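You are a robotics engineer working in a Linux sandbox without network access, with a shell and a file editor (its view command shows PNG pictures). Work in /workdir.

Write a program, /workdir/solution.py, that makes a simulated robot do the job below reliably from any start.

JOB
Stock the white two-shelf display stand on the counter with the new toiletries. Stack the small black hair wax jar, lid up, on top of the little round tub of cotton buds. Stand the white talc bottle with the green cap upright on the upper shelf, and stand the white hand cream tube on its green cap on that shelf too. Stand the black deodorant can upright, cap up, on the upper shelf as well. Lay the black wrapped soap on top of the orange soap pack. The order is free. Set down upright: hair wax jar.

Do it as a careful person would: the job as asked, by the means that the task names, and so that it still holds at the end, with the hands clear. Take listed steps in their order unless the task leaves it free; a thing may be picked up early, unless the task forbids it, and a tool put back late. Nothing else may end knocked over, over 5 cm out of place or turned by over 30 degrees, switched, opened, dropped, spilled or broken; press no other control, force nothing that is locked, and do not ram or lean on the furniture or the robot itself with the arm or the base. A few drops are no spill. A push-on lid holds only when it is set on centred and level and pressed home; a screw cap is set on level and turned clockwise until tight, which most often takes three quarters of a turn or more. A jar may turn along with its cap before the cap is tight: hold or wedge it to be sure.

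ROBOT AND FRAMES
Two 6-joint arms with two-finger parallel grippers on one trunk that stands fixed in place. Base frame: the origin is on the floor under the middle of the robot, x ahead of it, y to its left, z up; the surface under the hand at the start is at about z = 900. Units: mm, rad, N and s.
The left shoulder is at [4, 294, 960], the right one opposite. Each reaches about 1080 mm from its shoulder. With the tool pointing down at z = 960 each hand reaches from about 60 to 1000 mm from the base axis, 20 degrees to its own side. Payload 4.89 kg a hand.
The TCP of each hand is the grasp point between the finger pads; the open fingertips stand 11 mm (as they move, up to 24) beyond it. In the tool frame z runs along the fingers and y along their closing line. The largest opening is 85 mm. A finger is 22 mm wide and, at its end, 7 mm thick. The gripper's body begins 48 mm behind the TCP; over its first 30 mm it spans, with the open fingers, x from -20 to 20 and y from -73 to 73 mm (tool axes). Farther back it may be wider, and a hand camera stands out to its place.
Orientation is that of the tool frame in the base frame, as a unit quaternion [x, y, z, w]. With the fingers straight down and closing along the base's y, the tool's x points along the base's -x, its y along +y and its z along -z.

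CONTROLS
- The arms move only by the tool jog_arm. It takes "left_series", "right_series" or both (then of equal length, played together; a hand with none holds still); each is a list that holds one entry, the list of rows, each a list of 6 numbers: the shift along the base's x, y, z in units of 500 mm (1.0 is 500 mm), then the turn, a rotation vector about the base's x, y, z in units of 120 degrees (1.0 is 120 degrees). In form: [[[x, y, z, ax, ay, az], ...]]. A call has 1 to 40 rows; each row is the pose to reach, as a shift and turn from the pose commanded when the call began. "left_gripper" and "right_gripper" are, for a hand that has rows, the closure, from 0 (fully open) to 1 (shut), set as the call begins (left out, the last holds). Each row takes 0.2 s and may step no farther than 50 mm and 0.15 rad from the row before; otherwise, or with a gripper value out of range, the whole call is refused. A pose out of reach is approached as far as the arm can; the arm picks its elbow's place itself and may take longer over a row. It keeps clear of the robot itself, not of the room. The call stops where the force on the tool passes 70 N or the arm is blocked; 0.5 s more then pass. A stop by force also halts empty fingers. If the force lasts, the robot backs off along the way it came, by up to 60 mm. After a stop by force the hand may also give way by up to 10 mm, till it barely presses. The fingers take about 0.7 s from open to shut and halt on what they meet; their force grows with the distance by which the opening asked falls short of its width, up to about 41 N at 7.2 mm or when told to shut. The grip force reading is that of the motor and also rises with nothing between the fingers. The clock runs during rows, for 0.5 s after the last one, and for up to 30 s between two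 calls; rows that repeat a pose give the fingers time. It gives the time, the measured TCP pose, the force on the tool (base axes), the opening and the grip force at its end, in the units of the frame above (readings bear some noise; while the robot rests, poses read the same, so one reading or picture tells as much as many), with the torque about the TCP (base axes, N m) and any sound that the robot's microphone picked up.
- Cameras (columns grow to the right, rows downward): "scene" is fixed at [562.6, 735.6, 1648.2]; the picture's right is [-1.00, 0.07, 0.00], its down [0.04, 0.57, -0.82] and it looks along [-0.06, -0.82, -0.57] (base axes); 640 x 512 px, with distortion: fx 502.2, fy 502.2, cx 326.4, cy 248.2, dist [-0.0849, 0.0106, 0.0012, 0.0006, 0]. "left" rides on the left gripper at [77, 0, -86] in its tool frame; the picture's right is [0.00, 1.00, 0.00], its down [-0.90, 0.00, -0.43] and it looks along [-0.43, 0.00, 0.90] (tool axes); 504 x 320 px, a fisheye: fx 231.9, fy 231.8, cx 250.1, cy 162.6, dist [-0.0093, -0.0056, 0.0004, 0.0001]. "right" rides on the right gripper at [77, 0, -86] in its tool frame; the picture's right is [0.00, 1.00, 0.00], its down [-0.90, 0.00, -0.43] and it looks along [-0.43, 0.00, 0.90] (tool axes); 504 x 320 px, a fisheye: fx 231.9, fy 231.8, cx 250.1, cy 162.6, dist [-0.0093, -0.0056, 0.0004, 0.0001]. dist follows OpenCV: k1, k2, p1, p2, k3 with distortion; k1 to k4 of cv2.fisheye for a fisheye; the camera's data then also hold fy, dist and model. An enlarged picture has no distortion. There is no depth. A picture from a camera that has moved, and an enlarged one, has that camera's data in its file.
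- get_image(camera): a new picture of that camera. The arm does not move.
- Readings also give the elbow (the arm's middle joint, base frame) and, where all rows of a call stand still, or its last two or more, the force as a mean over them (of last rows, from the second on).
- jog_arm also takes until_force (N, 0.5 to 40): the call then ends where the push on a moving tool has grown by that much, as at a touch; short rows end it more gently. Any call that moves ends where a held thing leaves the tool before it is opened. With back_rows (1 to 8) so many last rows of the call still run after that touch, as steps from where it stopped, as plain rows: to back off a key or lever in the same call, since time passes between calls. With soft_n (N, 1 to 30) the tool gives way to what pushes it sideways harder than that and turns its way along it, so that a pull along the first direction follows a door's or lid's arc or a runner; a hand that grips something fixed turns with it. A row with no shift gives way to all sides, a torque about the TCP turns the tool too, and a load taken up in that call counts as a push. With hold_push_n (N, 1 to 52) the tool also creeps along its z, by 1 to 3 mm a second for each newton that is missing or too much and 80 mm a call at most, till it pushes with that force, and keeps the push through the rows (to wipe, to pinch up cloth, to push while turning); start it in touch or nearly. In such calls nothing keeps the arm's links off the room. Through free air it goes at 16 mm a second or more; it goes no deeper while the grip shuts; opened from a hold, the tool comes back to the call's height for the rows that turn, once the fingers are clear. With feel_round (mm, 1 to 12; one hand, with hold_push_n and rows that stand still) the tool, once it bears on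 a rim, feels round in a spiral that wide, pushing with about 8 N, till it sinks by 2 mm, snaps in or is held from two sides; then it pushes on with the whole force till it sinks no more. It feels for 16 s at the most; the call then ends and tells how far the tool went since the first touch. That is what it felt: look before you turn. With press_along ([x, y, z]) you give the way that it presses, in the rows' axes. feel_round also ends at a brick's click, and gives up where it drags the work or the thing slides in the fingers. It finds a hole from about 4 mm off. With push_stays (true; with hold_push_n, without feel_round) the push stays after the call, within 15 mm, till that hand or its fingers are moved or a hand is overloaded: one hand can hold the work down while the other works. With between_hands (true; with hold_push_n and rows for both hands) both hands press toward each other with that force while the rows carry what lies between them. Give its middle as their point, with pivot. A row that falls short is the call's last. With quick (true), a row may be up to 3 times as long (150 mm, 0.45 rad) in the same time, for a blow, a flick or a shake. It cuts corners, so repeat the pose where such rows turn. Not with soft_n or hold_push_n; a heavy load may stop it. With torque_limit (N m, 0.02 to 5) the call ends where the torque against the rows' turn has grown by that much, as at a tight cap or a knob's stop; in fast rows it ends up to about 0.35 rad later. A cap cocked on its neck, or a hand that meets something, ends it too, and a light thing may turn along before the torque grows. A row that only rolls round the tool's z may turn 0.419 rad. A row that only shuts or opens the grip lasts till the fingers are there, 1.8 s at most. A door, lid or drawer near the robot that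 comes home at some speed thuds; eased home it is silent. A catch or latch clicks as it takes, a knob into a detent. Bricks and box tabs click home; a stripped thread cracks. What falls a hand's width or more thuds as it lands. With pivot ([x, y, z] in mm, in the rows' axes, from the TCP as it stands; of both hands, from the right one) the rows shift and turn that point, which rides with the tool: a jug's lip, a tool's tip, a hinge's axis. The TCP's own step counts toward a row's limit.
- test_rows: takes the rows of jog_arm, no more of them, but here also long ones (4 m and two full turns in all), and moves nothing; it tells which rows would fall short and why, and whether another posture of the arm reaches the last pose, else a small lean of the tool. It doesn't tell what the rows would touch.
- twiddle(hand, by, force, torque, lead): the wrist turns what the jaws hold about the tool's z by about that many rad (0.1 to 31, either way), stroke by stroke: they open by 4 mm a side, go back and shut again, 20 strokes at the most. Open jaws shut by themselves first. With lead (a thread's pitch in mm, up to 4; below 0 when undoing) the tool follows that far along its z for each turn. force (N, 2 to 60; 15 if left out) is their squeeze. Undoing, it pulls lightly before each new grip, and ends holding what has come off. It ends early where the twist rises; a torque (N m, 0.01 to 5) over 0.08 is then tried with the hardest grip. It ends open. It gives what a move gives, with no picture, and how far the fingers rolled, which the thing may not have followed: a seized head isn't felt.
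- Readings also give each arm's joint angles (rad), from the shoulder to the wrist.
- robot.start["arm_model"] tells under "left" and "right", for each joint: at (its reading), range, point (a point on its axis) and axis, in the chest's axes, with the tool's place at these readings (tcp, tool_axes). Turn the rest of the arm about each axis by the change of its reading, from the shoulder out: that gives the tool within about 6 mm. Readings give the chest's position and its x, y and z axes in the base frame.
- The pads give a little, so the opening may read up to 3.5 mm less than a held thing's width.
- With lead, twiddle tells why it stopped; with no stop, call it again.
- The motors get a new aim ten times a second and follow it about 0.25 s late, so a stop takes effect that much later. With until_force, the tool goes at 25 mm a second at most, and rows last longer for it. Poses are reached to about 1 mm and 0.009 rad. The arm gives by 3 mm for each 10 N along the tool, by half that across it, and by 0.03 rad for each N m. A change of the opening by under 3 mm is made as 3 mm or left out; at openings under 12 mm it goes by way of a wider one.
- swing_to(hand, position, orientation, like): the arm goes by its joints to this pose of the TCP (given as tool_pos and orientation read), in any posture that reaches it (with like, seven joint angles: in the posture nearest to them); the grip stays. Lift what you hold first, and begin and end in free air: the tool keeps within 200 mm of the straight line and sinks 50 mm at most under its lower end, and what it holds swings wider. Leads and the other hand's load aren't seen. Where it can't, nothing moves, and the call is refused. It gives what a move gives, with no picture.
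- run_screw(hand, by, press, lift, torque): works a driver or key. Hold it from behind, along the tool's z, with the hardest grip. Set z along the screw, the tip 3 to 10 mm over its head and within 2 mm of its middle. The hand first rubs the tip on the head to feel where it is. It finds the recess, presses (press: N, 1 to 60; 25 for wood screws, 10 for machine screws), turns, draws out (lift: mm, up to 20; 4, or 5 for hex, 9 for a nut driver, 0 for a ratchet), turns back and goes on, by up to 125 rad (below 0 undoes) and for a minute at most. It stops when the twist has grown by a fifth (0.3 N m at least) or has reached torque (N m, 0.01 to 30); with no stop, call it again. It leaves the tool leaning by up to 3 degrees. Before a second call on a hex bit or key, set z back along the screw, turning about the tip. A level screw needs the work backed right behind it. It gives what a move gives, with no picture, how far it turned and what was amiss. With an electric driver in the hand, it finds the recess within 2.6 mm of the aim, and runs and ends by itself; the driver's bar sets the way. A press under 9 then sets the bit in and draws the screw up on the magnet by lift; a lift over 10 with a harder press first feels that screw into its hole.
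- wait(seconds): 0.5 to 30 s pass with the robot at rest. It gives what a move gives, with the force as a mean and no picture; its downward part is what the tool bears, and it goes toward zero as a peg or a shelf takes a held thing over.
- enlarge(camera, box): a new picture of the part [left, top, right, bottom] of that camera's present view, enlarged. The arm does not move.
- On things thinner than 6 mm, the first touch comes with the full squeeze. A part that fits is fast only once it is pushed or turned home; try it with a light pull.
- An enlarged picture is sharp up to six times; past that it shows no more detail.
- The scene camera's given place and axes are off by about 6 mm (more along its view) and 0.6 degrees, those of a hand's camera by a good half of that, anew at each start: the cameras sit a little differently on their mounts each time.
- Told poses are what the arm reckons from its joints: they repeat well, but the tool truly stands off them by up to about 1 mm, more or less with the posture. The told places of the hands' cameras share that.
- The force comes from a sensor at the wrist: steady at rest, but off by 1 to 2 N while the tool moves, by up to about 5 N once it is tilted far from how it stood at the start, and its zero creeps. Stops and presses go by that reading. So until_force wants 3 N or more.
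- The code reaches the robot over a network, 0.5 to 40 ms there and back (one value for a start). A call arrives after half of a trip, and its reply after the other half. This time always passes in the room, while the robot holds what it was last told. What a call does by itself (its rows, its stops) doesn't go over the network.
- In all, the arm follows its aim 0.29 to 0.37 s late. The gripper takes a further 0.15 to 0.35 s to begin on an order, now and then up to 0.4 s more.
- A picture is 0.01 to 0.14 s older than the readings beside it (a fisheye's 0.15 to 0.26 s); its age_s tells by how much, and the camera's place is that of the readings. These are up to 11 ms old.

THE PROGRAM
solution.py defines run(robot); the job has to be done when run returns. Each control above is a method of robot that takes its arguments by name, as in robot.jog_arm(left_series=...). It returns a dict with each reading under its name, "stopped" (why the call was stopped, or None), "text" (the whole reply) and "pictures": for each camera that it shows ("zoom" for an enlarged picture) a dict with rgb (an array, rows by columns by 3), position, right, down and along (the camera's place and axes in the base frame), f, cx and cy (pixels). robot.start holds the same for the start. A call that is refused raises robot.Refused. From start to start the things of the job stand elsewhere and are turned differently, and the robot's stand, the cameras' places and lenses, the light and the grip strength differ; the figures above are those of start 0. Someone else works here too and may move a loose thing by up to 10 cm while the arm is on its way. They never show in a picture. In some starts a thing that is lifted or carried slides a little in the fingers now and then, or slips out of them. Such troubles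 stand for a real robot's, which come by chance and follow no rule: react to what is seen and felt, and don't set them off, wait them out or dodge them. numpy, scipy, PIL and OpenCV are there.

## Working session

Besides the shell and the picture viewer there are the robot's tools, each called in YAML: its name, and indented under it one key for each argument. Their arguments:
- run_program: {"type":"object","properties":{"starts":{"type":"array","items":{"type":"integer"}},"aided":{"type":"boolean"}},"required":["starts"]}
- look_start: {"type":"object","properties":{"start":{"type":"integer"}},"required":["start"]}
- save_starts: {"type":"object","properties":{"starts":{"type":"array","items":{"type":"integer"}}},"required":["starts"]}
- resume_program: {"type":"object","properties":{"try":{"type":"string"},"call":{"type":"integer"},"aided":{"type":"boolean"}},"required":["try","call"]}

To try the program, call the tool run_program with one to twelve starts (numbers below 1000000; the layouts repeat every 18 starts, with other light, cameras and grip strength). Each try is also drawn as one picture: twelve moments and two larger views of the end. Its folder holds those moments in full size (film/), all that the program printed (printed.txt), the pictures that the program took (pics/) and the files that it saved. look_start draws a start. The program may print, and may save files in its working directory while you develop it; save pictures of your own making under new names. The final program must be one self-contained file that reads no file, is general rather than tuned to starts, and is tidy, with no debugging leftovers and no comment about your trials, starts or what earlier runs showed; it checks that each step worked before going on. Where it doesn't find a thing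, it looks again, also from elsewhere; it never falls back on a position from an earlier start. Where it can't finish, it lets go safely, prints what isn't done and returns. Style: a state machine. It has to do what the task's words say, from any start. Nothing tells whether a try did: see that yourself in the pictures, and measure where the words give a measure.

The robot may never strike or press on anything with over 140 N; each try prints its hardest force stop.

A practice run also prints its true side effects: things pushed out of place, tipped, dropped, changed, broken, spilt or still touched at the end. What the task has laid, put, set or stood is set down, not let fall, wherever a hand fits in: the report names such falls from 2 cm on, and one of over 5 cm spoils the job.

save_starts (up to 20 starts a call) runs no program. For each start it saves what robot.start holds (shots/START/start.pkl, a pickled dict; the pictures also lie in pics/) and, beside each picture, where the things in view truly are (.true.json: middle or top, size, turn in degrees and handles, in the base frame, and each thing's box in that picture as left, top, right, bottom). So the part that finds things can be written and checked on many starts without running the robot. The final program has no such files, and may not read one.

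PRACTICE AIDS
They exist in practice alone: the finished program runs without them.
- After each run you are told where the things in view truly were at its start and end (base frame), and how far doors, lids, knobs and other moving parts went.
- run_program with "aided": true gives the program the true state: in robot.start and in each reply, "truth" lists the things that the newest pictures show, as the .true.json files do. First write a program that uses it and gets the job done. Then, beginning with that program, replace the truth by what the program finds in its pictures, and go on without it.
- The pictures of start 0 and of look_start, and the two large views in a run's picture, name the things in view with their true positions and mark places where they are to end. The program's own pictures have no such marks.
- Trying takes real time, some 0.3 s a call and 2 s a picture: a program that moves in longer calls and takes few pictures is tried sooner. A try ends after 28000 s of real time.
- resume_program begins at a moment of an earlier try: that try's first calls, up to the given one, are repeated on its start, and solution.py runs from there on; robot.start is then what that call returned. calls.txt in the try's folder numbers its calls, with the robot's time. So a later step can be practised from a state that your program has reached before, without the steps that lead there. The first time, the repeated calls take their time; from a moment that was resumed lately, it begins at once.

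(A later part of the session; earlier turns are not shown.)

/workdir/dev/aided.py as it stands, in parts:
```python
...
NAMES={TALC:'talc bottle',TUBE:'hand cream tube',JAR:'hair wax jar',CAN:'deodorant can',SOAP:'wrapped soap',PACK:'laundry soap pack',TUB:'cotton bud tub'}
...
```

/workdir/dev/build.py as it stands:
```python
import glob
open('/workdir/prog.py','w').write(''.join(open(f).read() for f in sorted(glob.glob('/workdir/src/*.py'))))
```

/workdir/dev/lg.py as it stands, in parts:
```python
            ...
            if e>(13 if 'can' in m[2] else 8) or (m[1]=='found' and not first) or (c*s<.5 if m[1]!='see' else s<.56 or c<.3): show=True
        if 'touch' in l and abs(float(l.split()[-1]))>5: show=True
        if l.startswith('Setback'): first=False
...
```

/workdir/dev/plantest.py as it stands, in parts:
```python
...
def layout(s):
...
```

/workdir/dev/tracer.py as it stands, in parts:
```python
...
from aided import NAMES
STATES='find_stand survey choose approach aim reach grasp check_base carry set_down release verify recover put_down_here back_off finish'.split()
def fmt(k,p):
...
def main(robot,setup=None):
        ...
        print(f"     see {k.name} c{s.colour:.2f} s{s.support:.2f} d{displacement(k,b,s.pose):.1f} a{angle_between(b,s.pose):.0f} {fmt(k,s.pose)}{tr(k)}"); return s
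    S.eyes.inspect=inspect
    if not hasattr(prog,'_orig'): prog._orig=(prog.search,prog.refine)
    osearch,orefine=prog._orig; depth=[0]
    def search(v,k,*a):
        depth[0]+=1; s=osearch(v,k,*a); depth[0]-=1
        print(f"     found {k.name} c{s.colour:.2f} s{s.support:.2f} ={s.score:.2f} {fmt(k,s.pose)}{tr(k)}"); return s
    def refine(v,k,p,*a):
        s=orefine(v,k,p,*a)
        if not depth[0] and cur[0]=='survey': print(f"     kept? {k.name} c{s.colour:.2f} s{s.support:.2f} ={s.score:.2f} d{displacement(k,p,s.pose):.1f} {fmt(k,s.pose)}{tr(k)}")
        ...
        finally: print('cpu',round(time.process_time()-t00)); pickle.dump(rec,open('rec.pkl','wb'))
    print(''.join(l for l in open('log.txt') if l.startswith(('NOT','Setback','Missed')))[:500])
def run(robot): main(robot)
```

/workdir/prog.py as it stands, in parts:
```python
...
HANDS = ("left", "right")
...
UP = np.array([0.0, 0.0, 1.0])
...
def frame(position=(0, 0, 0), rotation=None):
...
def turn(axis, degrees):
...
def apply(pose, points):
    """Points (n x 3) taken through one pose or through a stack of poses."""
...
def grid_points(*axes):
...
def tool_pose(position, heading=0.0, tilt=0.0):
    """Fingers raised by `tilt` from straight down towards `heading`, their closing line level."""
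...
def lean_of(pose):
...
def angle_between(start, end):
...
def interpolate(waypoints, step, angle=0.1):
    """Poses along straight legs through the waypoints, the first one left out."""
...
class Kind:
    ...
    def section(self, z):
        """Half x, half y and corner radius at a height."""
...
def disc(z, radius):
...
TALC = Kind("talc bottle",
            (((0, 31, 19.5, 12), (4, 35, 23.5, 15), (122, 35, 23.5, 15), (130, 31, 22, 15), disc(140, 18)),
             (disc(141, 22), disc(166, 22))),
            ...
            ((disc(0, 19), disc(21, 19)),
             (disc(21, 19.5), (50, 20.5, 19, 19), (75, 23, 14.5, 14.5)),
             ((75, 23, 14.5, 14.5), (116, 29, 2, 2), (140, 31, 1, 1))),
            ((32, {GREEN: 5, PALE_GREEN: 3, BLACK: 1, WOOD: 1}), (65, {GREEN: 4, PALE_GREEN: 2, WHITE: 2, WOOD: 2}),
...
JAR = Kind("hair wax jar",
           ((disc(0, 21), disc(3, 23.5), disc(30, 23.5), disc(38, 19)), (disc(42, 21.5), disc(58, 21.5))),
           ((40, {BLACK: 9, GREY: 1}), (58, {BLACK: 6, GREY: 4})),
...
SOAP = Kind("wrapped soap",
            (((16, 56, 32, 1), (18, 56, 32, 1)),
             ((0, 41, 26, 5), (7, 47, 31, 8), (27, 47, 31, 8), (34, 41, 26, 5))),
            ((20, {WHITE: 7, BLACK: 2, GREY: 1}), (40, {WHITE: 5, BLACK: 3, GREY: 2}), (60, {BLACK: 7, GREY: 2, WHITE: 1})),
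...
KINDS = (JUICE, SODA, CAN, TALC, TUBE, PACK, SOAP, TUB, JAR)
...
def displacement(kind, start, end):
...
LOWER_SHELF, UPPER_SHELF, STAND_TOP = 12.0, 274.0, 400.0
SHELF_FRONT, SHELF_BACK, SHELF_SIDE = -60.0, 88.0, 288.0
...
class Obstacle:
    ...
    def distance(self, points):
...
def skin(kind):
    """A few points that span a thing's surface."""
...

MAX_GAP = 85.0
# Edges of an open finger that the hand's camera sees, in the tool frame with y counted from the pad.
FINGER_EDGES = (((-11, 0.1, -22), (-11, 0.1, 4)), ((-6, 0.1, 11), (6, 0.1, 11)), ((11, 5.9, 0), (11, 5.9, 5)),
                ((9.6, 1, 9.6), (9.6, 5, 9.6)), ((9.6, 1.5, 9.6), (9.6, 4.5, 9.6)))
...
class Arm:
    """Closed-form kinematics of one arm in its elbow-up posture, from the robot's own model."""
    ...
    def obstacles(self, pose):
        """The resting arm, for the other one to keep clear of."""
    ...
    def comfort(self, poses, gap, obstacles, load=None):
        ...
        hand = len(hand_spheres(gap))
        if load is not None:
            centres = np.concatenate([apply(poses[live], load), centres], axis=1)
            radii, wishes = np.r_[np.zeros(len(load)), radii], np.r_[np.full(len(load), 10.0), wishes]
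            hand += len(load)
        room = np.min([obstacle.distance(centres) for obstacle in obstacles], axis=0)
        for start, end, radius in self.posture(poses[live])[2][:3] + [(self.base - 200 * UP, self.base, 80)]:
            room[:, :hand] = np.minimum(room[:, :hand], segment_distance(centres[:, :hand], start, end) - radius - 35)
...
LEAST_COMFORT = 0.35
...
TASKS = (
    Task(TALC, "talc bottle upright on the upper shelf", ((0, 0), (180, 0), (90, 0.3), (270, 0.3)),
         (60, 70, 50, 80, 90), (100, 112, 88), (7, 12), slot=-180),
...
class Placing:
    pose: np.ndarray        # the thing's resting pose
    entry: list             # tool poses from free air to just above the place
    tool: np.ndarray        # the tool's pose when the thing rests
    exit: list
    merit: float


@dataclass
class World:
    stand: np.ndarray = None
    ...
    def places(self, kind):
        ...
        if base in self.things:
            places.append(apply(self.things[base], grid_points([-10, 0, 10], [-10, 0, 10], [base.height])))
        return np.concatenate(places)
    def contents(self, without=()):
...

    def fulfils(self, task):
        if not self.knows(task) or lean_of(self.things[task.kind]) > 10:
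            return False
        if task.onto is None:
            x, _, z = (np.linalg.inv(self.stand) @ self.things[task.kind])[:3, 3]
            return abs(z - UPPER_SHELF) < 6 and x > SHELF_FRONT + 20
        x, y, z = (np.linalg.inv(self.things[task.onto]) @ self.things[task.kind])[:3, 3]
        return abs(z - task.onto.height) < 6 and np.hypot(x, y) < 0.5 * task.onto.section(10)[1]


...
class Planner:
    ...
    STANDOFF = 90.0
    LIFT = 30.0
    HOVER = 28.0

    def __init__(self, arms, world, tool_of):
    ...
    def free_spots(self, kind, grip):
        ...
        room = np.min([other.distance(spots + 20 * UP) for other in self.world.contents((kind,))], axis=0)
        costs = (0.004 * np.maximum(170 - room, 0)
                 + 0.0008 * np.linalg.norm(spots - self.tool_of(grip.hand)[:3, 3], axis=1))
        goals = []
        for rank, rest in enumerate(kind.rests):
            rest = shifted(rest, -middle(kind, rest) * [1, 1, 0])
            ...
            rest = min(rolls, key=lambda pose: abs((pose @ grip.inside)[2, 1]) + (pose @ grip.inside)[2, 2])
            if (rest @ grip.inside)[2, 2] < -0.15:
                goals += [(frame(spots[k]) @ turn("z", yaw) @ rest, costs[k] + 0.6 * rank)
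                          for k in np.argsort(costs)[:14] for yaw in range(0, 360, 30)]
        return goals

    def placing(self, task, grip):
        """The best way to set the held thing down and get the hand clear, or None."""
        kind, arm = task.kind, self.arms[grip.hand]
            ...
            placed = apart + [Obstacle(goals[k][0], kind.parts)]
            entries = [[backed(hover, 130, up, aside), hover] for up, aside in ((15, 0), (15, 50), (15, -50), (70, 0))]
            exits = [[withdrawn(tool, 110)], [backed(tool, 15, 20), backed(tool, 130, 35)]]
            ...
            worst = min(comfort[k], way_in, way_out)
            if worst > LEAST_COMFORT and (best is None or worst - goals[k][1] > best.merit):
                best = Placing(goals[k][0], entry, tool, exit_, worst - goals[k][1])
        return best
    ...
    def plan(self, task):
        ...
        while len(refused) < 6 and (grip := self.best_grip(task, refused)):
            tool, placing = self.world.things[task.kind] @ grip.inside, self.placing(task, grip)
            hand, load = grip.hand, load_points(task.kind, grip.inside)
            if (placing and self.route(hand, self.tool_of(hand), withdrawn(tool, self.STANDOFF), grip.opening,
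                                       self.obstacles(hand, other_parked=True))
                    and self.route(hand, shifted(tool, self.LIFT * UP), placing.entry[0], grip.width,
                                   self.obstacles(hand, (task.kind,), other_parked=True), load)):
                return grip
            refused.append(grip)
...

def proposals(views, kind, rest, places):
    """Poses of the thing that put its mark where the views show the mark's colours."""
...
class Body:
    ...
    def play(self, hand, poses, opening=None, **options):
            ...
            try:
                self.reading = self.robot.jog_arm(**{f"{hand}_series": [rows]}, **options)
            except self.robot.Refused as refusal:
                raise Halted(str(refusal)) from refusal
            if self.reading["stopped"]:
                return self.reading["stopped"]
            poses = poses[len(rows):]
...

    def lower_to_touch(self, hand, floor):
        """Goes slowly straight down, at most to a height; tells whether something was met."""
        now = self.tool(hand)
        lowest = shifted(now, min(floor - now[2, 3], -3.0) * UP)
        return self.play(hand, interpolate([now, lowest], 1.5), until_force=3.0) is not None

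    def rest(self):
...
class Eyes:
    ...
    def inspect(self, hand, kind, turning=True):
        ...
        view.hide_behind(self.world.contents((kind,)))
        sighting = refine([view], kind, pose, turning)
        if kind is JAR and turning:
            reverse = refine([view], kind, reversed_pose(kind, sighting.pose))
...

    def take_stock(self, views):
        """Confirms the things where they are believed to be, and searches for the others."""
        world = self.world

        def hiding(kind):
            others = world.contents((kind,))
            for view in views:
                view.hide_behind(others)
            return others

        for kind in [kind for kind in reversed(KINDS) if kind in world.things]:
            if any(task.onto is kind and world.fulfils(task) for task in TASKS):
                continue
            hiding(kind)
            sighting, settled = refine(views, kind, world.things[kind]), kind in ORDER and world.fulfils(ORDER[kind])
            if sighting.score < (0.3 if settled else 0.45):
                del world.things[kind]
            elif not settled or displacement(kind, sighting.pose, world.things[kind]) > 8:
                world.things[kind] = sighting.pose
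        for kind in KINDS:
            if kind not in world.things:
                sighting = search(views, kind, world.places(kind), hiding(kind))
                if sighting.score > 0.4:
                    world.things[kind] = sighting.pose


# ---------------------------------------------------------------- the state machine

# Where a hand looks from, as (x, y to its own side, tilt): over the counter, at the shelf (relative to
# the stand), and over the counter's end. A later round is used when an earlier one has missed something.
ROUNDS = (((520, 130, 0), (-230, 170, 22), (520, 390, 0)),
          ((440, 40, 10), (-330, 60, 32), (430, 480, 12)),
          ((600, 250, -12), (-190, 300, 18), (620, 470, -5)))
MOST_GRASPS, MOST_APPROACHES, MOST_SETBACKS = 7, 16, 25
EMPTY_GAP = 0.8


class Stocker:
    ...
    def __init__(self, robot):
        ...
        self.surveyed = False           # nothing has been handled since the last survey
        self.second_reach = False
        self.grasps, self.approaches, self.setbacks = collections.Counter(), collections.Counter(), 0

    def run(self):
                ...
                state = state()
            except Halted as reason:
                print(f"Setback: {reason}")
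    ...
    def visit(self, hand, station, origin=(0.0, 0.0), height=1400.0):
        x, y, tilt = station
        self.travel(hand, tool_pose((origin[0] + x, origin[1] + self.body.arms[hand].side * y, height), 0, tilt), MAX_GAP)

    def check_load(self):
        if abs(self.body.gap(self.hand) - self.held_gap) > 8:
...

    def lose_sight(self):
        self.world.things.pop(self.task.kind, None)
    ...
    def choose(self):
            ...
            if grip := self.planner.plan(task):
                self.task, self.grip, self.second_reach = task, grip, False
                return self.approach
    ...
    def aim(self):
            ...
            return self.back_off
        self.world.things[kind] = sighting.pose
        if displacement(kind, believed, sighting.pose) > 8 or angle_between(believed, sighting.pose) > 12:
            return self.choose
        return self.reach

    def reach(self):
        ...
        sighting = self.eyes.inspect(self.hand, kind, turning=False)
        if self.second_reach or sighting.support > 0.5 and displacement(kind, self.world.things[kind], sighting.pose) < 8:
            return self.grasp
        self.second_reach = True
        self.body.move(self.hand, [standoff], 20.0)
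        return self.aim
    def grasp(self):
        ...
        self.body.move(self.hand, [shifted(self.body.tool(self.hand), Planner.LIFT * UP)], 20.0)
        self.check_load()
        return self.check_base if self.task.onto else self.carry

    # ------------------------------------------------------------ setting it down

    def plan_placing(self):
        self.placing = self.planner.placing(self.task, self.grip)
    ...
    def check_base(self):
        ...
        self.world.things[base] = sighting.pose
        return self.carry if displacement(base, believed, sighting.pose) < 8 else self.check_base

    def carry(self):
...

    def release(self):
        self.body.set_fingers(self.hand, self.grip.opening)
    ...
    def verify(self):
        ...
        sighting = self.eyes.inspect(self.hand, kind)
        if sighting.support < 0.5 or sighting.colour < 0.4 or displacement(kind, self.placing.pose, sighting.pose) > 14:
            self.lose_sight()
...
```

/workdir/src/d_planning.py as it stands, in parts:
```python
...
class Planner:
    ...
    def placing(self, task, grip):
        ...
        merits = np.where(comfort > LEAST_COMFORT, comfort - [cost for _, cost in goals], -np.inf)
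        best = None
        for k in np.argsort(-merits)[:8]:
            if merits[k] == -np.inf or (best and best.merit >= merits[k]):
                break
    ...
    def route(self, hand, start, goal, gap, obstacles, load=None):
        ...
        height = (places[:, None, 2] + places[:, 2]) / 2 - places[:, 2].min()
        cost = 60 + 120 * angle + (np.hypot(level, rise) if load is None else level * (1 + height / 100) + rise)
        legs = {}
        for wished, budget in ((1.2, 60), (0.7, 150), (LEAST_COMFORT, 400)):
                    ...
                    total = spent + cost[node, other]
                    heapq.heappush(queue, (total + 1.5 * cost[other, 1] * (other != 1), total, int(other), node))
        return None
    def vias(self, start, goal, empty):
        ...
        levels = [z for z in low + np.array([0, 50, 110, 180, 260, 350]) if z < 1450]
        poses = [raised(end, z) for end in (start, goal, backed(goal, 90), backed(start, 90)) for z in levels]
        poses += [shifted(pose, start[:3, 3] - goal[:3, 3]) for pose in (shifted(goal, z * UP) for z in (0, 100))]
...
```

```bash
cd /workdir; python3 - <<'E'
def sub(f,*pairs):
    s=open(f).read()
    for a,b in pairs:
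        assert s.count(a)==1,(f,a,s.count(a)); s=s.replace(a,b)
    open(f,'w').write(s)
sub('src/b_things.py',
 ("(((0, 31, 19.5, 12), (4, 35, 23.5, 15), (122, 35, 23.5, 15), (130, 31, 22, 15), disc(140, 18)),","(((0, 33, 21, 19), (2, 35, 23, 20), (122, 35, 23, 20), (130, 31, 22, 19), disc(140, 18)),"),
 ("(disc(21, 19.5), (50, 20.5, 19, 19), (75, 23, 14.5, 14.5)),","(disc(21, 19), (50, 20.5, 19, 19), (75, 23, 14, 14)),"),
 ("((75, 23, 14.5, 14.5), (116, 29, 2, 2), (140, 31, 1, 1))),","((75, 23, 14, 14), (107, 29, 2, 2), (140, 31, 1, 1))),"),
 ("((disc(0, 21), disc(3, 23.5), disc(30, 23.5), disc(38, 19)), (disc(42, 21.5), disc(58, 21.5))),","((disc(0, 23), disc(3, 23.5), disc(24, 23.5), disc(38, 17.5)), (disc(38, 21), disc(58, 21))),"),
 ("""(((16, 56, 32, 1), (18, 56, 32, 1)),
             ((0, 41, 26, 5), (7, 47, 31, 8), (27, 47, 31, 8), (34, 41, 26, 5))),""","""(((16, 55, 31, 1), (18, 55, 31, 1)),
             ((0, 39, 26, 5), (9, 41, 30.5, 8), (27, 41, 30.5, 8), (34, 39, 26, 5))),"""))
sub('src/c_arms.py',
 ("MAX_GAP = 85.0\n","MAX_GAP = 85.0\nSAG = 30.0      # the room wished under a load, which may slide in the fingers\n"),
 ("""        if load is not None:
            centres = np.concatenate([apply(poses[live], load), centres], axis=1)
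""","""        if load is not None:
            carried = apply(poses[live], load)
            below = np.min([obstacle.distance(carried - SAG * UP) for obstacle in obstacles], axis=(0, 2))
            result[live] = np.minimum(result[live], np.maximum(0.5, 1.2 + below / 20))
            centres = np.concatenate([carried, centres], axis=1)
"""))
sub('src/d_planning.py',
 ("    LIFT = 30.0\n    HOVER = 28.0\n","    LIFT = 34.0\n    HOVER = 34.0\n    ENTRIES = ((100, 76, 0), (130, 56, 0), (100, 76, 60), (100, 76, -60), (130, 15, 0))\n"),
 ("grid_points([-10, 0, 10], [-10, 0, 10], [base.height])","grid_points(range(-30, 31, 10), [-10, 0, 10], [base.height])"),
 ("""    def fulfils(self, task):
        if not self.knows(task) or lean_of(self.things[task.kind]) > 10:
            return False
        if task.onto is None:
            x, _, z = (np.linalg.inv(self.stand) @ self.things[task.kind])[:3, 3]
            return abs(z - UPPER_SHELF) < 6 and x > SHELF_FRONT + 20
        x, y, z = (np.linalg.inv(self.things[task.onto]) @ self.things[task.kind])[:3, 3]
        return abs(z - task.onto.height) < 6 and np.hypot(x, y) < 0.5 * task.onto.section(10)[1]
""","""    def is_stacked(self, task, share):
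        \"\"\"Whether the thing's middle is on its base, within this share of the way to the base's rim.\"\"\"
        if task.onto is None or not self.knows(task):
            return False
        x, y, z = (np.linalg.inv(self.things[task.onto]) @ self.things[task.kind])[:3, 3]
        return abs(z - task.onto.height) < 6 and np.hypot(*np.divide((x, y), task.onto.section(10)[:2])) < share

    def fulfils(self, task):
        if not self.knows(task) or lean_of(self.things[task.kind]) > 10:
            return False
        if task.onto:
            return self.is_stacked(task, 0.45)
        x, _, z = (np.linalg.inv(self.stand) @ self.things[task.kind])[:3, 3]
        return abs(z - UPPER_SHELF) < 6 and x > SHELF_FRONT + 20
"""),
 ("""        costs = (0.004 * np.maximum(170 - room, 0)
                 + 0.0008 * np.linalg.norm(spots - self.tool_of(grip.hand)[:3, 3], axis=1))
        goals = []
""","""        tool = self.world.things[kind] @ grip.inside
        costs = 0.004 * np.maximum(170 - room, 0) + 0.0008 * np.linalg.norm(spots - tool[:3, 3], axis=1)
        goals = []
"""),
 ("""            if (rest @ grip.inside)[2, 2] < -0.15:
                goals += [(frame(spots[k]) @ turn("z", yaw) @ rest, costs[k] + 0.6 * rank)
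                          for k in np.argsort(costs)[:14] for yaw in range(0, 360, 30)]
""","""            if (rest @ grip.inside)[2, 2] < -0.15:
                for turned in (turn("z", yaw) @ rest for yaw in range(0, 360, 30)):
                    effort = 0.6 * rank + 0.001 * angle_between(tool, turned @ grip.inside)
                    goals += [(shifted(turned, spots[k]), costs[k] + effort) for k in np.argsort(costs)[:14]]
"""),
 ('''    def placing(self, task, grip):
        """The best way to set the held thing down and get the hand clear, or None."""''','''    def placing(self, task, grip, start=None):
        """The best way to set the held thing down and get the hand clear, or None.

        With a start, only places count to which there is a route from there.
        """'''),
 ("entries = [[backed(hover, 130, up, aside), hover] for up, aside in ((15, 0), (15, 50), (15, -50), (70, 0))]","entries = [[backed(hover, *offset), hover] for offset in self.ENTRIES]"),
 ("""            if worst > LEAST_COMFORT and (best is None or worst - goals[k][1] > best.merit):
""","""            if (worst > LEAST_COMFORT and (best is None or worst - goals[k][1] > best.merit)
                    and (start is None or self.route(grip.hand, start, entry[0], grip.width, others, load))):
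"""),
 ("""            tool, placing = self.world.things[task.kind] @ grip.inside, self.placing(task, grip)
            hand, load = grip.hand, load_points(task.kind, grip.inside)
            if (placing and self.route(hand, self.tool_of(hand), withdrawn(tool, self.STANDOFF), grip.opening,
                                       self.obstacles(hand, other_parked=True))
                    and self.route(hand, shifted(tool, self.LIFT * UP), placing.entry[0], grip.width,
                                   self.obstacles(hand, (task.kind,), other_parked=True), load)):
""","""            hand, tool = grip.hand, self.world.things[task.kind] @ grip.inside
            if (self.route(hand, self.tool_of(hand), withdrawn(tool, self.STANDOFF), grip.opening,
                           self.obstacles(hand, other_parked=True))
                    and self.placing(task, grip, shifted(tool, self.LIFT * UP))):
"""))
sub('src/e_vision.py',
 ("""def proposals(views""",'''def sag_of(view, kind, pose):
    """How far a held thing hangs below the given pose."""
    def score(sighting):
        return sighting.score - 0.003 * abs(pose[2, 3] - sighting.pose[2, 3])

    sightings = []
    for sag in range(0, int(0.6 * kind.height), 20):
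        found, support = fit_outline([view], lambda _, at: view.outline(kind, at), shifted(pose, -sag * UP),
                                     np.zeros(3), ((0, 0, 1, 0),), (12, 4))
        sightings.append(Sighting(found, float(colour_match([view], kind, found[None])[0]), support))
    best = max(sightings, key=score)
    return pose[2, 3] - best.pose[2, 3] if best.support > 0.5 else 0.0


def proposals(views'''))
sub('src/g_body.py',
 ("""            try:
                self.reading = self.robot.jog_arm(**{f"{hand}_series": [rows]}, **options)
            except self.robot.Refused as refusal:
                raise Halted(str(refusal)) from refusal
""","""            self.reading = self.robot.jog_arm(**{f"{hand}_series": [rows]}, **options)
"""),
 ('''    def lower_to_touch(self, hand, floor):
        """Goes slowly straight down, at most to a height; tells whether something was met."""
        now = self.tool(hand)
        lowest = shifted(now, min(floor - now[2, 3], -3.0) * UP)
        return self.play(hand, interpolate([now, lowest], 1.5), until_force=3.0) is not None
''','''    def lower_to_touch(self, hand, floor, expected=-np.inf):
        """Goes slowly straight down, at most to the floor; tells whether something was met.

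        A touch above the expected height counts only if it is felt twice.
        """
        before = np.inf
        for force in (3.0, 4.0, 5.0, 6.0):
            now = self.tool(hand)
            lowest = shifted(now, min(floor - now[2, 3], -3.0) * UP)
            if not self.play(hand, interpolate([now, lowest], 1.5), until_force=force):
                return False
            height = self.tool(hand)[2, 3]
            if height < expected or before - height < 2.5:
                break
            before = height
        return True
'''),
 ("        sighting = refine([view], kind, pose, turning)\n","        sighting = refine([view], kind, pose, turning, 0.006)\n"),
 ('''    def take_stock(self, views):''','''    def sag(self, hand, kind):
        """How far the load has slid down in the fingers."""
        pose = self.world.things[kind]
        points = apply(pose, skin(kind))[:, None] + grid_points((-15, 15), (-15, 15), (-0.6 * kind.height, 0))
        return sag_of(self.look(hand, points.reshape(-1, 3)), kind, pose)

    def take_stock(self, views):'''))
s=open('src/g_body.py').read()
s=s[:s.index('    def take_stock')]+'''    def take_stock(self, views):
        """Confirms the things where they are believed to be, and searches for the others."""
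        world = self.world
        bases = {task.onto: task for task in TASKS if task.onto in world.things}
        for kind in [kind for kind in world.things if kind not in bases]:
            self.confirm(views, kind)
        self.search_missing(views)
        for base, task in bases.items():
            if not world.is_stacked(task, 1.0):
                self.confirm(views, base)
        if any(base not in world.things for base in bases):
            self.search_missing(views)

    def hide_others(self, views, kind):
        others = self.world.contents((kind,))
        for view in views:
            view.hide_behind(others)
        return others

    def confirm(self, views, kind):
        self.hide_others(views, kind)
        believed, settled = self.world.things[kind], kind in ORDER and self.world.fulfils(ORDER[kind])
        sighting = refine(views, kind, believed, caution=0.006 if settled else 0.002)
        if sighting.score < (0.3 if settled else 0.45):
            del self.world.things[kind]
        elif not settled or displacement(kind, sighting.pose, believed) > 8:
            self.world.things[kind] = sighting.pose

    def search_missing(self, views):
        for kind in KINDS:
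            if kind not in self.world.things:
                sighting = search(views, kind, self.world.places(kind), self.hide_others(views, kind))
                if sighting.score > 0.4:
                    self.world.things[kind] = sighting.pose


'''
open('src/g_body.py','w').write(s)

sub('src/h_machine.py',
 ("""          ((600, 250, -12), (-190, 300, 18), (620, 470, -5)))
MOST_GRASPS, MOST_APPROACHES, MOST_SETBACKS = 7, 16, 25""","""          ((470, 260, -6), (-220, 300, 22), (470, 560, 0)))
MOST_GRASPS, MOST_APPROACHES, MOST_CORRECTIONS, MOST_SETBACKS = 10, 20, 5, 25"""),
 ("        self.second_reach = False\n        self.grasps","        self.corrections = 0            # made since the present grip was chosen\n        self.grasps"),
 ("except Halted as reason:","except (Halted, self.body.robot.Refused) as reason:"),
 ("""        x, y, tilt = station
        self.travel(hand, tool_pose((origin[0] + x, origin[1] + self.body.arms[hand].side * y, height), 0, tilt), MAX_GAP)
""","""        \"\"\"Takes the hand to a lookout, or as near to it as the arm gets with ease.\"\"\"
        (x, y, tilt), arm = station, self.body.arms[hand]
        poses = np.array([tool_pose((origin[0] + x - back, origin[1] + arm.side * y, height), 0, tilt + back / 10)
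                          for back in range(0, 150, 15)])
        comfort = arm.comfort(poses, MAX_GAP, self.planner.obstacles(hand))
        self.travel(hand, poses[np.argmax(np.minimum(comfort, 0.6))], MAX_GAP)
"""),
 ("self.task, self.grip, self.second_reach = task, grip, False","self.task, self.grip, self.corrections = task, grip, 0"),
 ("        if self.second_reach or sighting.support > 0.5 and","        if self.corrections or sighting.support > 0.5 and"),
 ("        self.second_reach = True\n","        self.corrections += 1\n"),
 ("        return self.check_base if self.task.onto else self.carry\n","        return self.carry\n"),
 ("if sighting.support < 0.5 or sighting.colour < 0.4 or displacement(kind, self.placing.pose, sighting.pose) > 14:","if sighting.support < 0.5 or sighting.colour < 0.4:"),
 ("""        self.world.things[kind] = sighting.pose
        return self.choose

    # ------------------------------------------------------------ when""","""        self.world.things[kind] = sighting.pose
        return self.choose if self.world.fulfils(self.task) else self.survey

    # ------------------------------------------------------------ when"""))
s=open('src/h_machine.py').read()
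a,b=s.index('    def plan_placing'),s.index('    def release')
s=s[:a]+'''    def follow_load(self):
        """Checks that the load is still held, and notes where it is now."""
        if abs(self.body.gap(self.hand) - self.held_gap) > 8:
            raise Halted(f"the {self.task.kind.name} is no longer held as it was")
        self.world.things[self.task.kind] = self.body.tool(self.hand) @ np.linalg.inv(self.grip.inside)

    def correct(self):
        self.corrections += 1
        if self.corrections > MOST_CORRECTIONS:
            raise Halted(f"things keep shifting round the {self.task.kind.name}")
        return self.carry

    def base_has_moved(self):
        base = self.task.onto
        if base is None:
            return False
        believed, sighting = self.world.things[base], self.eyes.inspect(self.hand, base)
        if sighting.support < 0.5 or sighting.colour < 0.5:
            del self.world.things[base]
            raise Halted(f"the {base.name} is not where it was")
        self.world.things[base] = sighting.pose
        return displacement(base, believed, sighting.pose) > 7

    def carry(self):
        """Takes the thing to before its place, where the camera sees both."""
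        self.follow_load()
        self.placing = self.planner.placing(self.task, self.grip, self.body.tool(self.hand))
        if self.placing is None:
            raise Halted(f"no way to set the {self.task.kind.name} down")
        self.travel(self.hand, self.placing.entry[0])
        return self.check_hold

    def check_hold(self):
        self.follow_load()
        kind, tool = self.task.kind, self.body.tool(self.hand)
        if (sag := self.eyes.sag(self.hand, kind)) > 12:
            self.grip.inside = np.linalg.inv(shifted(self.world.things[kind], -sag * UP)) @ tool
            return self.correct()
        return self.correct() if self.base_has_moved() else self.bring_in

    def bring_in(self):
        """Brings the thing over its place, with the newest sight of what it is to rest on."""
        if self.task.onto:
            error = (self.world.things[self.task.onto] - self.placing.pose)[:3, 3] * [1, 1, 0]
            self.placing = self.placing.shifted(error)
        self.body.move(self.hand, self.placing.entry[1:], 20.0)
        self.follow_load()
        return self.correct() if self.base_has_moved() else self.set_down

    def set_down(self):
        level = self.placing.tool[2, 3]
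        touched = self.body.lower_to_touch(self.hand, level - 16, level + 4)
        self.follow_load()
        if touched and self.body.tool(self.hand)[2, 3] < level + 24:
            return self.release
        self.body.move(self.hand, [shifted(self.placing.entry[-1], 15 * UP)], 20.0)
        raise Halted(f"the {self.task.kind.name} did not come to rest where it should")

'''+s[b:]
a,b=s.index('    def check_load'),s.index('    def lose_sight')
s=s[:a]+s[b:]
s=s.replace("        self.check_load()\n        return self.carry","        return self.carry")
open('src/h_machine.py','w').write(s)
sub('src/d_planning.py',("""    exit: list
    merit: float
""","""    exit: list
    merit: float

    def shifted(self, by):
        return Placing(*(shifted(poses, by) for poses in (self.pose, self.entry, self.tool, self.exit)), self.merit)
"""),("    entry: list             # tool","    entry: np.ndarray       # tool"),("    exit: list\n","    exit: np.ndarray\n"),
("Placing(goals[k][0], entry, tool, exit_, worst","Placing(goals[k][0], np.array(entry), tool, np.array(exit_), worst"))
sub('dev/tracer.py',("grasp check_base carry set_down","grasp carry check_hold bring_in set_down"),
("    S.eyes.inspect=inspect\n","""    S.eyes.inspect=inspect
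    osag=S.eyes.sag
    def sag(h,k):
        v=osag(h,k); t=spy.T.get(NAMES.get(k)); p=S.world.things[k]
        print(f"     sag {k.name} {v:.1f} true {apply(p,skin(k))[:,2].min()-t['foot_top_z'][0]:.1f} tilt {t['tilt']}" if t else f"     sag {v}"); return v
    S.eyes.sag=sag
"""),("def refine(v,k,p,*a):\n        s=orefine(v,k,p,*a)","def refine(v,k,p,*a,**kw):\n        s=orefine(v,k,p,*a,**kw)"))
sub('dev/lg.py',("        if 'touch' in l","        if ' sag ' in l and 'true' in l and max(abs(float(l.split()[-5])),abs(float(l.split()[-3])))>7: show=True\n        if 'touch' in l"))
E
python3 dev/build.py; grep -n 'check_load\|second_reach' prog.py; python3 -c "import prog"; cat dev/plantest.py; cat solution.py
```

```text
import sys,pickle,json,time; sys.path[:0]=['/workdir']
from prog import *
def layout(s):
    T={}
    for c in ['scene','left','right']:
        for t in json.load(open(f'/workdir/shots/{s}/pics/000_{c}.true.json'))['things']: T.setdefault(t['name'],t)
    x,y,_=T['upper display shelf']['top']
    W=World(frame((x-16,y,900)))
    def up(n,dy=0): t=T[n]; return frame((*t['centre'][:2],t['foot_top_z'][0]))@turn('z',t['yaw']+dy)
    W.things={TALC:up('talc bottle'),TUBE:up('hand cream tube'),JAR:up('hair wax jar'),SOAP:up('wrapped soap',90),PACK:up('laundry soap pack',90),TUB:up('cotton bud tub'),
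      CAN:frame((x-280-58,y+240,900))@lying(24.5),JUICE:frame((x-256,y+360,900))@turn('z',-100),SODA:frame((x-296,y+445,900))}
    return W
if __name__=='__main__':
  for s in map(int,sys.argv[1:]):
    d=pickle.load(open(f'/workdir/shots/{s}/start.pkl','rb')); W=layout(s)
    arms={h:Arm(d,h) for h in HANDS}; P=Planner(arms,W,parked)
    todo=list(TASKS); out=[]; fails=0
    while todo and fails<len(todo):
        task=todo.pop(0); t0=time.time(); g=P.choose(task)
        if g is None: out.append(f'{task.kind.name[:4]} NONE'); todo.append(task); fails+=1; continue
        fails=0
        pl=P.placing(task,g); tool=W.things[task.kind]@g.inside; t1=time.time()
        r1=P.route(g.hand,tool_pose((400,200*arms[g.hand].side,1330),0,12),withdrawn(tool,P.STANDOFF),g.opening,P.obstacles(g.hand))
        r2=P.route(g.hand,shifted(tool,P.LIFT*UP),pl.entry[0],g.width,P.obstacles(g.hand,(task.kind,)),load_points(task.kind,g.inside))
        m=[m for m,q in P.grips(task,g.hand) if np.allclose(q.inside,g.inside)][0]
        W.things[task.kind]=pl.tool@np.linalg.inv(g.inside)
        out.append(f"{task.kind.name[:6]} {g.hand[0]} w{g.width:.0f} t{180-lean_of(g.inside):.0f} h{g.inside[2,3]:.0f} s{np.hypot(*g.inside[:2,3]):.0f} m{m:.2f}/{pl.merit:.2f} r{r1 and len(r1)},{r2 and len(r2)} {t1-t0:.0f}+{time.time()-t1:.0f}s")
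    print(s,' | '.join(out),flush=True)
import sys; sys.path[:0]=['/workdir','/workdir/dev']
from tracer import run
```

```bash
cd /workdir; python3 - <<'E'
s=open('dev/plantest.py').read()
s=s.replace("g=P.choose(task)","g=P.plan(task)").replace("r{r1 and len(r1)},{r2 and len(r2)}","r{r1 and len(r1)},{r2 and len(r2)} e{(pl.entry[0]-pl.tool)[2,3]:.0f}").replace("pl=P.placing(task,g); tool=W.things[task.kind]@g.inside;","tool=W.things[task.kind]@g.inside; pl=P.placing(task,g,shifted(tool,34*UP));").replace("task.kind.name[:6]","task.kind.name.split()[-1][:3]").replace(" s{np.hypot(*g.inside[:2,3]):.0f}","").replace(" {t1-t0:.0f}+{time.time()-t1:.0f}s"," {t1-t0:.0f}s")
open('dev/plantest.py','w').write(s)
E
(python3 dev/plantest.py 0 1 2 3 4 5 6 7 8 > /tmp/p1 &  python3 dev/plantest.py 9 10 11 12 13 14 15 16 17 > /tmp/p2; wait); cat /tmp/p1 /tmp/p2 | sed 's/ m0\./ m./g; s/\/0\./\/./g'
```

```text
0 bot l w70 t60 h100 m.68/.94 r1,1 e110 1s | tub r w40 t50 h52 m.94/1.00 r1,1 e110 1s | can r w49 t70 h68 m.77/.97 r1,1 e110 1s | jar l w47 t40 h32 m.98/1.00 r1,1 e110 1s | soa l w62 t38 h26 m.97/1.00 r1,1 e110 0s
1 bot r w46 t50 h100 m.89/1.00 r1,1 e110 1s | tub r w37 t55 h60 m.84/1.00 r1,1 e110 1s | can l w49 t90 h58 m.73/.97 r1,1 e110 1s | jar l w47 t40 h32 m1.00/.98 r1,1 e110 1s | soa r w62 t32 h26 m.92/1.00 r1,1 e110 1s
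2 bot l w46 t50 h100 m.89/.96 r1,1 e110 1s | tub r w40 t50 h52 m1.00/1.00 r1,1 e110 1s | can l w49 t90 h58 m.74/.97 r1,1 e110 1s | jar l w47 t40 h32 m.97/1.00 r1,1 e110 1s | soa r w62 t38 h26 m.97/1.00 r1,1 e110 0s
3 bot r w46 t60 h100 m.93/1.00 r1,1 e110 1s | tub r w41 t50 h60 m.91/1.00 r1,1 e110 1s | can l w49 t90 h58 m.73/.97 r1,1 e110 1s | jar l w47 t40 h32 m1.00/1.00 r1,1 e110 1s | soa r w62 t38 h26 m.96/1.00 r1,1 e110 0s
4 bot r w46 t60 h100 m.99/1.00 r1,1 e110 1s | tub l w40 t50 h52 m.98/1.00 r1,1 e110 1s | can l w49 t90 h58 m.73/.97 r1,1 e110 1s | jar l w47 t40 h32 m1.00/1.00 r1,1 e110 1s | soa l w62 t38 h26 m.94/1.00 r1,1 e110 0s
5 bot r w46 t50 h100 m.94/1.00 r1,1 e110 1s | tub r w40 t50 h52 m.99/1.00 r1,1 e110 1s | can r w49 t70 h68 m.77/.97 r1,1 e110 1s | jar l w47 t40 h32 m.98/1.00 r1,1 e110 1s | soa l w62 t38 h26 m.94/1.00 r1,1 e110 0s
6 bot r w46 t60 h100 m.94/1.00 r1,1 e110 1s | tub r w40 t50 h52 m1.00/1.00 r1,1 e110 1s | can l w49 t90 h58 m.73/.97 r1,1 e110 1s | jar l w47 t40 h32 m1.00/1.00 r1,1 e110 1s | soa r w62 t38 h26 m.95/1.00 r1,1 e110 0s
7 bot l w46 t60 h100 m.98/1.00 r1,1 e110 1s | tub r w40 t50 h52 m1.00/1.00 r1,2 e110 1s | can l w49 t90 h58 m.74/.97 r1,1 e110 1s | jar l w47 t40 h32 m.97/1.00 r1,1 e110 1s | soa r w62 t38 h26 m.96/1.00 r1,1 e110 0s
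8 bot r w70 t60 h100 m.69/1.00 r1,1 e110 1s | tub r w40 t50 h52 m.91/1.00 r1,2 e110 1s | can l w49 t90 h58 m.73/.97 r1,1 e110 1s | jar l w47 t40 h32 m1.00/1.00 r1,1 e110 1s | soa l w62 t38 h26 m.96/1.00 r1,1 e110 0s
9 bot r w46 t50 h112 m.85/1.00 r1,1 e110 1s | tub l w40 t45 h52 m.95/1.00 r1,1 e110 1s | can l w49 t90 h58 m.73/.97 r1,1 e110 1s | jar l w47 t40 h32 m.98/1.00 r1,1 e110 2s | soa l w62 t38 h26 m.94/1.00 r1,1 e110 0s
10 bot r w46 t50 h100 m.94/1.00 r1,1 e110 1s | tub l w40 t50 h52 m.99/.97 r1,1 e110 1s | can l w49 t90 h58 m.74/.97 r1,1 e110 1s | jar l w47 t40 h32 m1.00/1.00 r1,1 e110 1s | soa l w62 t38 h26 m.95/1.00 r1,1 e110 0s
11 bot r w46 t50 h100 m.84/1.00 r1,1 e110 1s | tub r w40 t50 h52 m.96/1.00 r1,1 e110 1s | can l w49 t90 h58 m.74/.97 r1,1 e110 1s | jar l w47 t40 h32 m1.00/1.00 r1,1 e110 1s | soa l w62 t32 h26 m.92/1.00 r1,1 e110 0s
12 bot l w46 t50 h100 m.89/.82 r1,1 e110 40s | tub r w41 t50 h60 m.95/.91 r1,1 e110 1s | can r w49 t70 h68 m.77/.97 r1,1 e110 1s | jar l w47 t40 h32 m.98/1.00 r1,1 e110 1s | soa r w62 t38 h26 m.94/1.00 r1,1 e110 0s
13 bot r w46 t60 h100 m.99/1.00 r1,1 e110 1s | tub r w40 t50 h52 m.99/1.00 r1,1 e110 1s | can l w49 t90 h58 m.73/.97 r1,1 e110 1s | jar l w47 t40 h32 m1.00/1.00 r1,1 e110 1s | soa l w62 t38 h26 m.95/1.00 r1,1 e110 0s
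14 bot r w46 t50 h100 m.84/1.00 r1,1 e110 2s | tub r w40 t50 h52 m.98/1.00 r1,1 e110 1s | can l w49 t90 h58 m.73/.97 r1,1 e110 1s | jar l w47 t40 h32 m1.00/.98 r1,1 e110 1s | soa l w62 t38 h26 m.97/1.00 r1,1 e110 0s
15 bot l w46 t60 h112 m.95/.94 r1,1 e110 1s | tub l w41 t45 h60 m.85/1.00 r1,1 e110 1s | can l w49 t90 h58 m.74/.97 r1,1 e110 1s | jar l w47 t40 h32 m.99/1.00 r1,1 e110 1s | soa l w62 t38 h26 m.95/1.00 r1,1 e110 0s
16 bot r w46 t50 h100 m.93/1.00 r1,1 e110 1s | tub l w40 t50 h52 m.98/1.00 r1,1 e110 1s | can l w49 t90 h58 m.73/.97 r1,1 e110 1s | jar l w47 t40 h32 m1.00/1.00 r1,1 e110 1s | soa r w62 t38 h26 m.96/1.00 r1,1 e110 0s
17 bot r w46 t60 h100 m.98/1.00 r1,2 e110 1s | tub r w40 t50 h52 m1.00/1.00 r1,1 e110 1s | can l w49 t90 h58 m.74/.97 r1,1 e110 1s | jar l w47 t40 h32 m.97/1.00 r1,1 e110 1s | soa r w62 t38 h26 m.96/1.00 r1,1 e110 0s
```

```bash
cd /workdir; cat > /tmp/t.py <<'E'
import sys; sys.path[:0]=['/workdir','/workdir/dev']
from plantest import *
np.set_printoptions(suppress=True,linewidth=150)
for s in (4,):
    d=pickle.load(open(f'/workdir/shots/{s}/start.pkl','rb')); W=layout(s)
    arms={h:Arm(d,h) for h in HANDS}; P=Planner(arms,W,parked)
    for task in TASKS[:4]:
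        g=P.plan(task); tool=W.things[task.kind]@g.inside; st=shifted(tool,34*UP); pl=P.placing(task,g,st)
        ob=P.obstacles(g.hand,(task.kind,)); ld=load_points(task.kind,g.inside); a=arms[g.hand]
        print(task.kind.name,st[:3,3].round(),pl.entry[0][:3,3].round(),angle_between(st,pl.entry[0]),a.comfort(np.array([st,pl.entry[0]]),g.width,ob,ld),[p[:3,3].round() for p in P.route(g.hand,st,pl.entry[0],g.width,ob,ld)])
        for v in P.vias(st,pl.entry[0],False)[6:18]:
            if v[2,3]<1150: print('  ',v[:3,3].round(),a.comfort(v,g.width,ob,ld).round(2),round(P.along(a,[st,v],g.width,ob,ld),2),round(P.along(a,[v,pl.entry[0]],g.width,ob,ld),2))
        W.things[task.kind]=pl.pose
E
python3 /tmp/t.py
```

```text
talc bottle [ 626. -399. 1034.] [ 723. -180. 1384.] 21.000000000000004 [1.4        1.89010839] [array([ 723., -180., 1384.])]
   [ 723. -180. 1034.] [-1.13] -1.13 -0.5
   [ 723. -180. 1084.] [1.24] 1.24 -0.52
   [ 723. -180. 1144.] [0.3] 0.3 -0.65
   [ 633. -180. 1034.] [0.53] 0.53 0.66
   [ 633. -180. 1084.] [1.21] 1.21 1.85
   [ 633. -180. 1144.] [1.85] 1.71 1.85
hand cream tube [ 493. -144.  986.] [ 727.  -60. 1336.] 75.0 [1.4        1.53396454] [array([ 727.,  -60., 1336.])]
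   [727. -60. 986.] [1.] 1.0 0.94
   [ 727.  -60. 1036.] [1.53] 1.51 0.94
   [ 727.  -60. 1096.] [1.53] 1.53 0.94
   [637. -60. 986.] [1.4] 1.4 1.41
   [ 637.  -60. 1036.] [1.4] 1.4 1.41
   [ 637.  -60. 1096.] [1.4] 1.4 1.41
deodorant can [556. 240. 968.] [ 721.   80. 1342.] 89.99999999999999 [1.49324757 1.5       ] [array([ 721.,   80., 1342.])]
   [721.  80. 968.] [-3.85] -3.85 -2.46
   [ 721.   80. 1018.] [-1.79] -1.87 -1.71
   [ 721.   80. 1078.] [-0.95] -0.95 -0.49
   [ 721.   80. 1148.] [0.44] 0.44 0.44
   [631.  80. 968.] [-3.85] -3.85 -2.51
   [ 631.   80. 1018.] [-0.88] -2.56 -0.51
   [ 631.   80. 1078.] [-0.02] -0.02 0.11
   [ 631.   80. 1148.] [1.02] 1.02 1.08
hair wax jar [486. 131. 966.] [ 734.  200. 1401.] 15.000000000000027 [1.4        1.98586025] [array([ 734.,  200., 1401.])]
   [734. 200. 966.] [-0.73] -0.73 -0.5
   [ 734.  200. 1016.] [-0.48] -0.48 -0.37
   [ 734.  200. 1076.] [0.74] 0.74 -0.23
   [ 734.  200. 1146.] [0.02] 0.02 -0.23
   [644. 200. 966.] [1.4] 1.4 1.97
   [ 644.  200. 1016.] [1.96] 1.59 1.97
   [ 644.  200. 1076.] [1.96] 1.72 1.97
   [ 644.  200. 1146.] [1.96] 1.72 1.97
```

```bash
cd /workdir; python3 - <<'E'
def sub(f,*pairs):
    s=open(f).read()
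    for a,b in pairs:
        assert s.count(a)==1,(f,a,s.count(a)); s=s.replace(a,b)
    open(f,'w').write(s)
open('dev/sub.py','w').write('''def sub(f,*pairs):
    f='/workdir/'+f; s=open(f).read()
    for a,b in pairs:
        assert s.count(a)==1,(f,a,s.count(a)); s=s.replace(a,b)
    open(f,'w').write(s)
''')
sub('src/d_planning.py',("level * (1 + height / 100) + rise)\n        legs = {}","level * (1 + height / 50) + rise)\n        haste, legs = 1.5 if load is None else 1.15, {}"),
("total + 1.5 * cost[other, 1]","total + haste * cost[other, 1]"),
("(start, goal, backed(goal, 90), backed(start, 90)) for z in levels]","(start, goal, backed(goal, 45), backed(goal, 100), backed(start, 90))\n                 for z in levels]"),
("        best = None\n        for k in np.argsort(-merits)[:8]:\n            if merits[k] == -np.inf or (best and best.merit >= merits[k]):","        best, unreached = None, 0\n        for k in np.argsort(-merits)[:12]:\n            if merits[k] == -np.inf or (best and best.merit >= merits[k]) or unreached > 2:"),
("""            if (worst > LEAST_COMFORT and (best is None or worst - goals[k][1] > best.merit)
                    and (start is None or self.route(grip.hand, start, entry[0], grip.width, others, load))):
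                best = Placing(goals[k][0], np.array(entry), tool, np.array(exit_), worst - goals[k][1])
""","""            if worst < LEAST_COMFORT or (best and best.merit >= worst - goals[k][1]):
                continue
            if start is None or self.route(grip.hand, start, entry[0], grip.width, others, load):
                best = Placing(goals[k][0], np.array(entry), tool, np.array(exit_), worst - goals[k][1])
            else:
                unreached += 1
"""))
E
python3 dev/build.py; (python3 dev/plantest.py 0 1 2 3 4 5 6 7 8 > /tmp/p1 &  python3 dev/plantest.py 9 10 11 12 13 14 15 16 17 > /tmp/p2; wait); cat /tmp/p1 /tmp/p2 | sed -E 's/ w[0-9]+ t[0-9]+ h[0-9]+ m[^ ]+//g; s/ e110//g'
```

```text
0 bot l r1,3 1s | tub r r1,2 1s | can r r1,1 1s | jar l r1,2 1s | soa l r1,1 0s
1 bot r r1,3 1s | tub r r1,1 1s | can l r1,2 1s | jar l r1,2 1s | soa r r1,1 1s
2 bot l r1,3 1s | tub r r1,2 1s | can l r1,1 1s | jar l r1,2 1s | soa r r1,2 0s
3 bot r r1,2 1s | tub r r1,2 1s | can l r1,1 1s | jar l r1,2 1s | soa r r1,2 0s
4 bot r r1,3 1s | tub l r1,2 1s | can l r1,1 1s | jar l r1,2 1s | soa l r1,2 0s
5 bot r r1,3 1s | tub r r1,2 1s | can r r1,1 1s | jar l r1,2 1s | soa l r1,2 0s
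6 bot r r1,2 1s | tub r r1,2 1s | can l r1,1 1s | jar l r1,2 1s | soa r r1,2 0s
7 bot l r1,1 1s | tub r r1,2 1s | can l r1,1 1s | jar l r1,2 1s | soa r r1,2 0s
8 bot r r1,2 1s | tub r r1,2 1s | can l r1,1 1s | jar l r1,2 1s | soa l r1,2 0s
9 bot r r1,3 1s | tub l r1,2 1s | can l r1,1 1s | jar l r1,2 1s | soa l r1,2 0s
10 bot r r1,2 1s | tub l r1,2 1s | can l r1,2 1s | jar l r1,2 1s | soa l r1,2 0s
11 bot r r1,3 1s | tub r r1,2 1s | can l r1,2 1s | jar l r1,2 1s | soa l r1,2 0s
12 bot l r1,3 17s | tub r r1,1 1s | can r r1,1 1s | jar l r1,2 1s | soa r r1,2 0s
13 bot r r1,3 1s | tub r r1,2 1s | can l r1,1 1s | jar l r1,2 1s | soa l r1,2 0s
14 bot r r1,2 2s | tub r r1,2 1s | can l r1,2 1s | jar l r1,2 2s | soa l r1,1 0s
15 bot l r1,3 1s | tub l r1,2 1s | can l r1,1 1s | jar l r1,2 1s | soa l r1,2 0s
16 bot r r1,3 1s | tub l r1,2 1s | can l r1,1 1s | jar l r1,2 1s | soa r r1,2 0s
17 bot r r1,3 1s | tub r r1,2 1s | can l r1,1 1s | jar l r1,2 1s | soa r r1,2 0s
```

```bash
cd /workdir; cat > dev/dropper.py <<'E'
"""dev: opens the fingers in mid-carry to exercise the recovery"""
from tracer import *
P=0.5
def setup(S,spy,cur):
    rng=np.random.default_rng(int(abs(np.sum(spy.start['left_tool_pos'])*1000+spy.start['right_tool_pos'][0]*10))); plan={k:rng.random()<P for k in ORDER}
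    def hook(n,k):
        if n!='jog_arm' or cur[0]!='carry' or not plan[S.task.kind]: return None
        plan[S.task.kind]=False; h=S.hand; rows=k[f'{h}_series'][0]; m=int(rng.integers(1,min(len(rows),24)))
        r=spy.r.jog_arm(**{f'{h}_series':[rows[:m]]})
        r=spy.r.jog_arm(**{f'{h}_series':[[[0]*6]*4],f'{h}_gripper':max(0,1-(S.held_gap+22)/85)})
        print('Setback (injected drop)',S.task.kind.name,np.round(r[f'{h}_tool_pos']))
        r=dict(spy.r.jog_arm(**{f'{h}_series':[[[0]*6]*5],f'{h}_gripper':1.0})); r['stopped']='injected'; return r
    spy.hook=hook
def run(robot): main(robot,setup)
E
python3 - <<'E'
import sys; sys.path[:0]=['/workdir/dev']
from sub import sub
sub('dev/tracer.py',("""print(''.join(l for l in open('log.txt') if l.startswith(('NOT','Setback','Missed')))[:500])""","""print(''.join(l[:70].rstrip()+'; ' for l in open('log.txt') if l.startswith(('NOT','Setback','Missed')) and 'injected' not in l)[-260:])"""))
E
echo "import sys; sys.path[:0]=['/workdir','/workdir/dev']
from dropper import run" > solution.py
```

```text
(no output)
```

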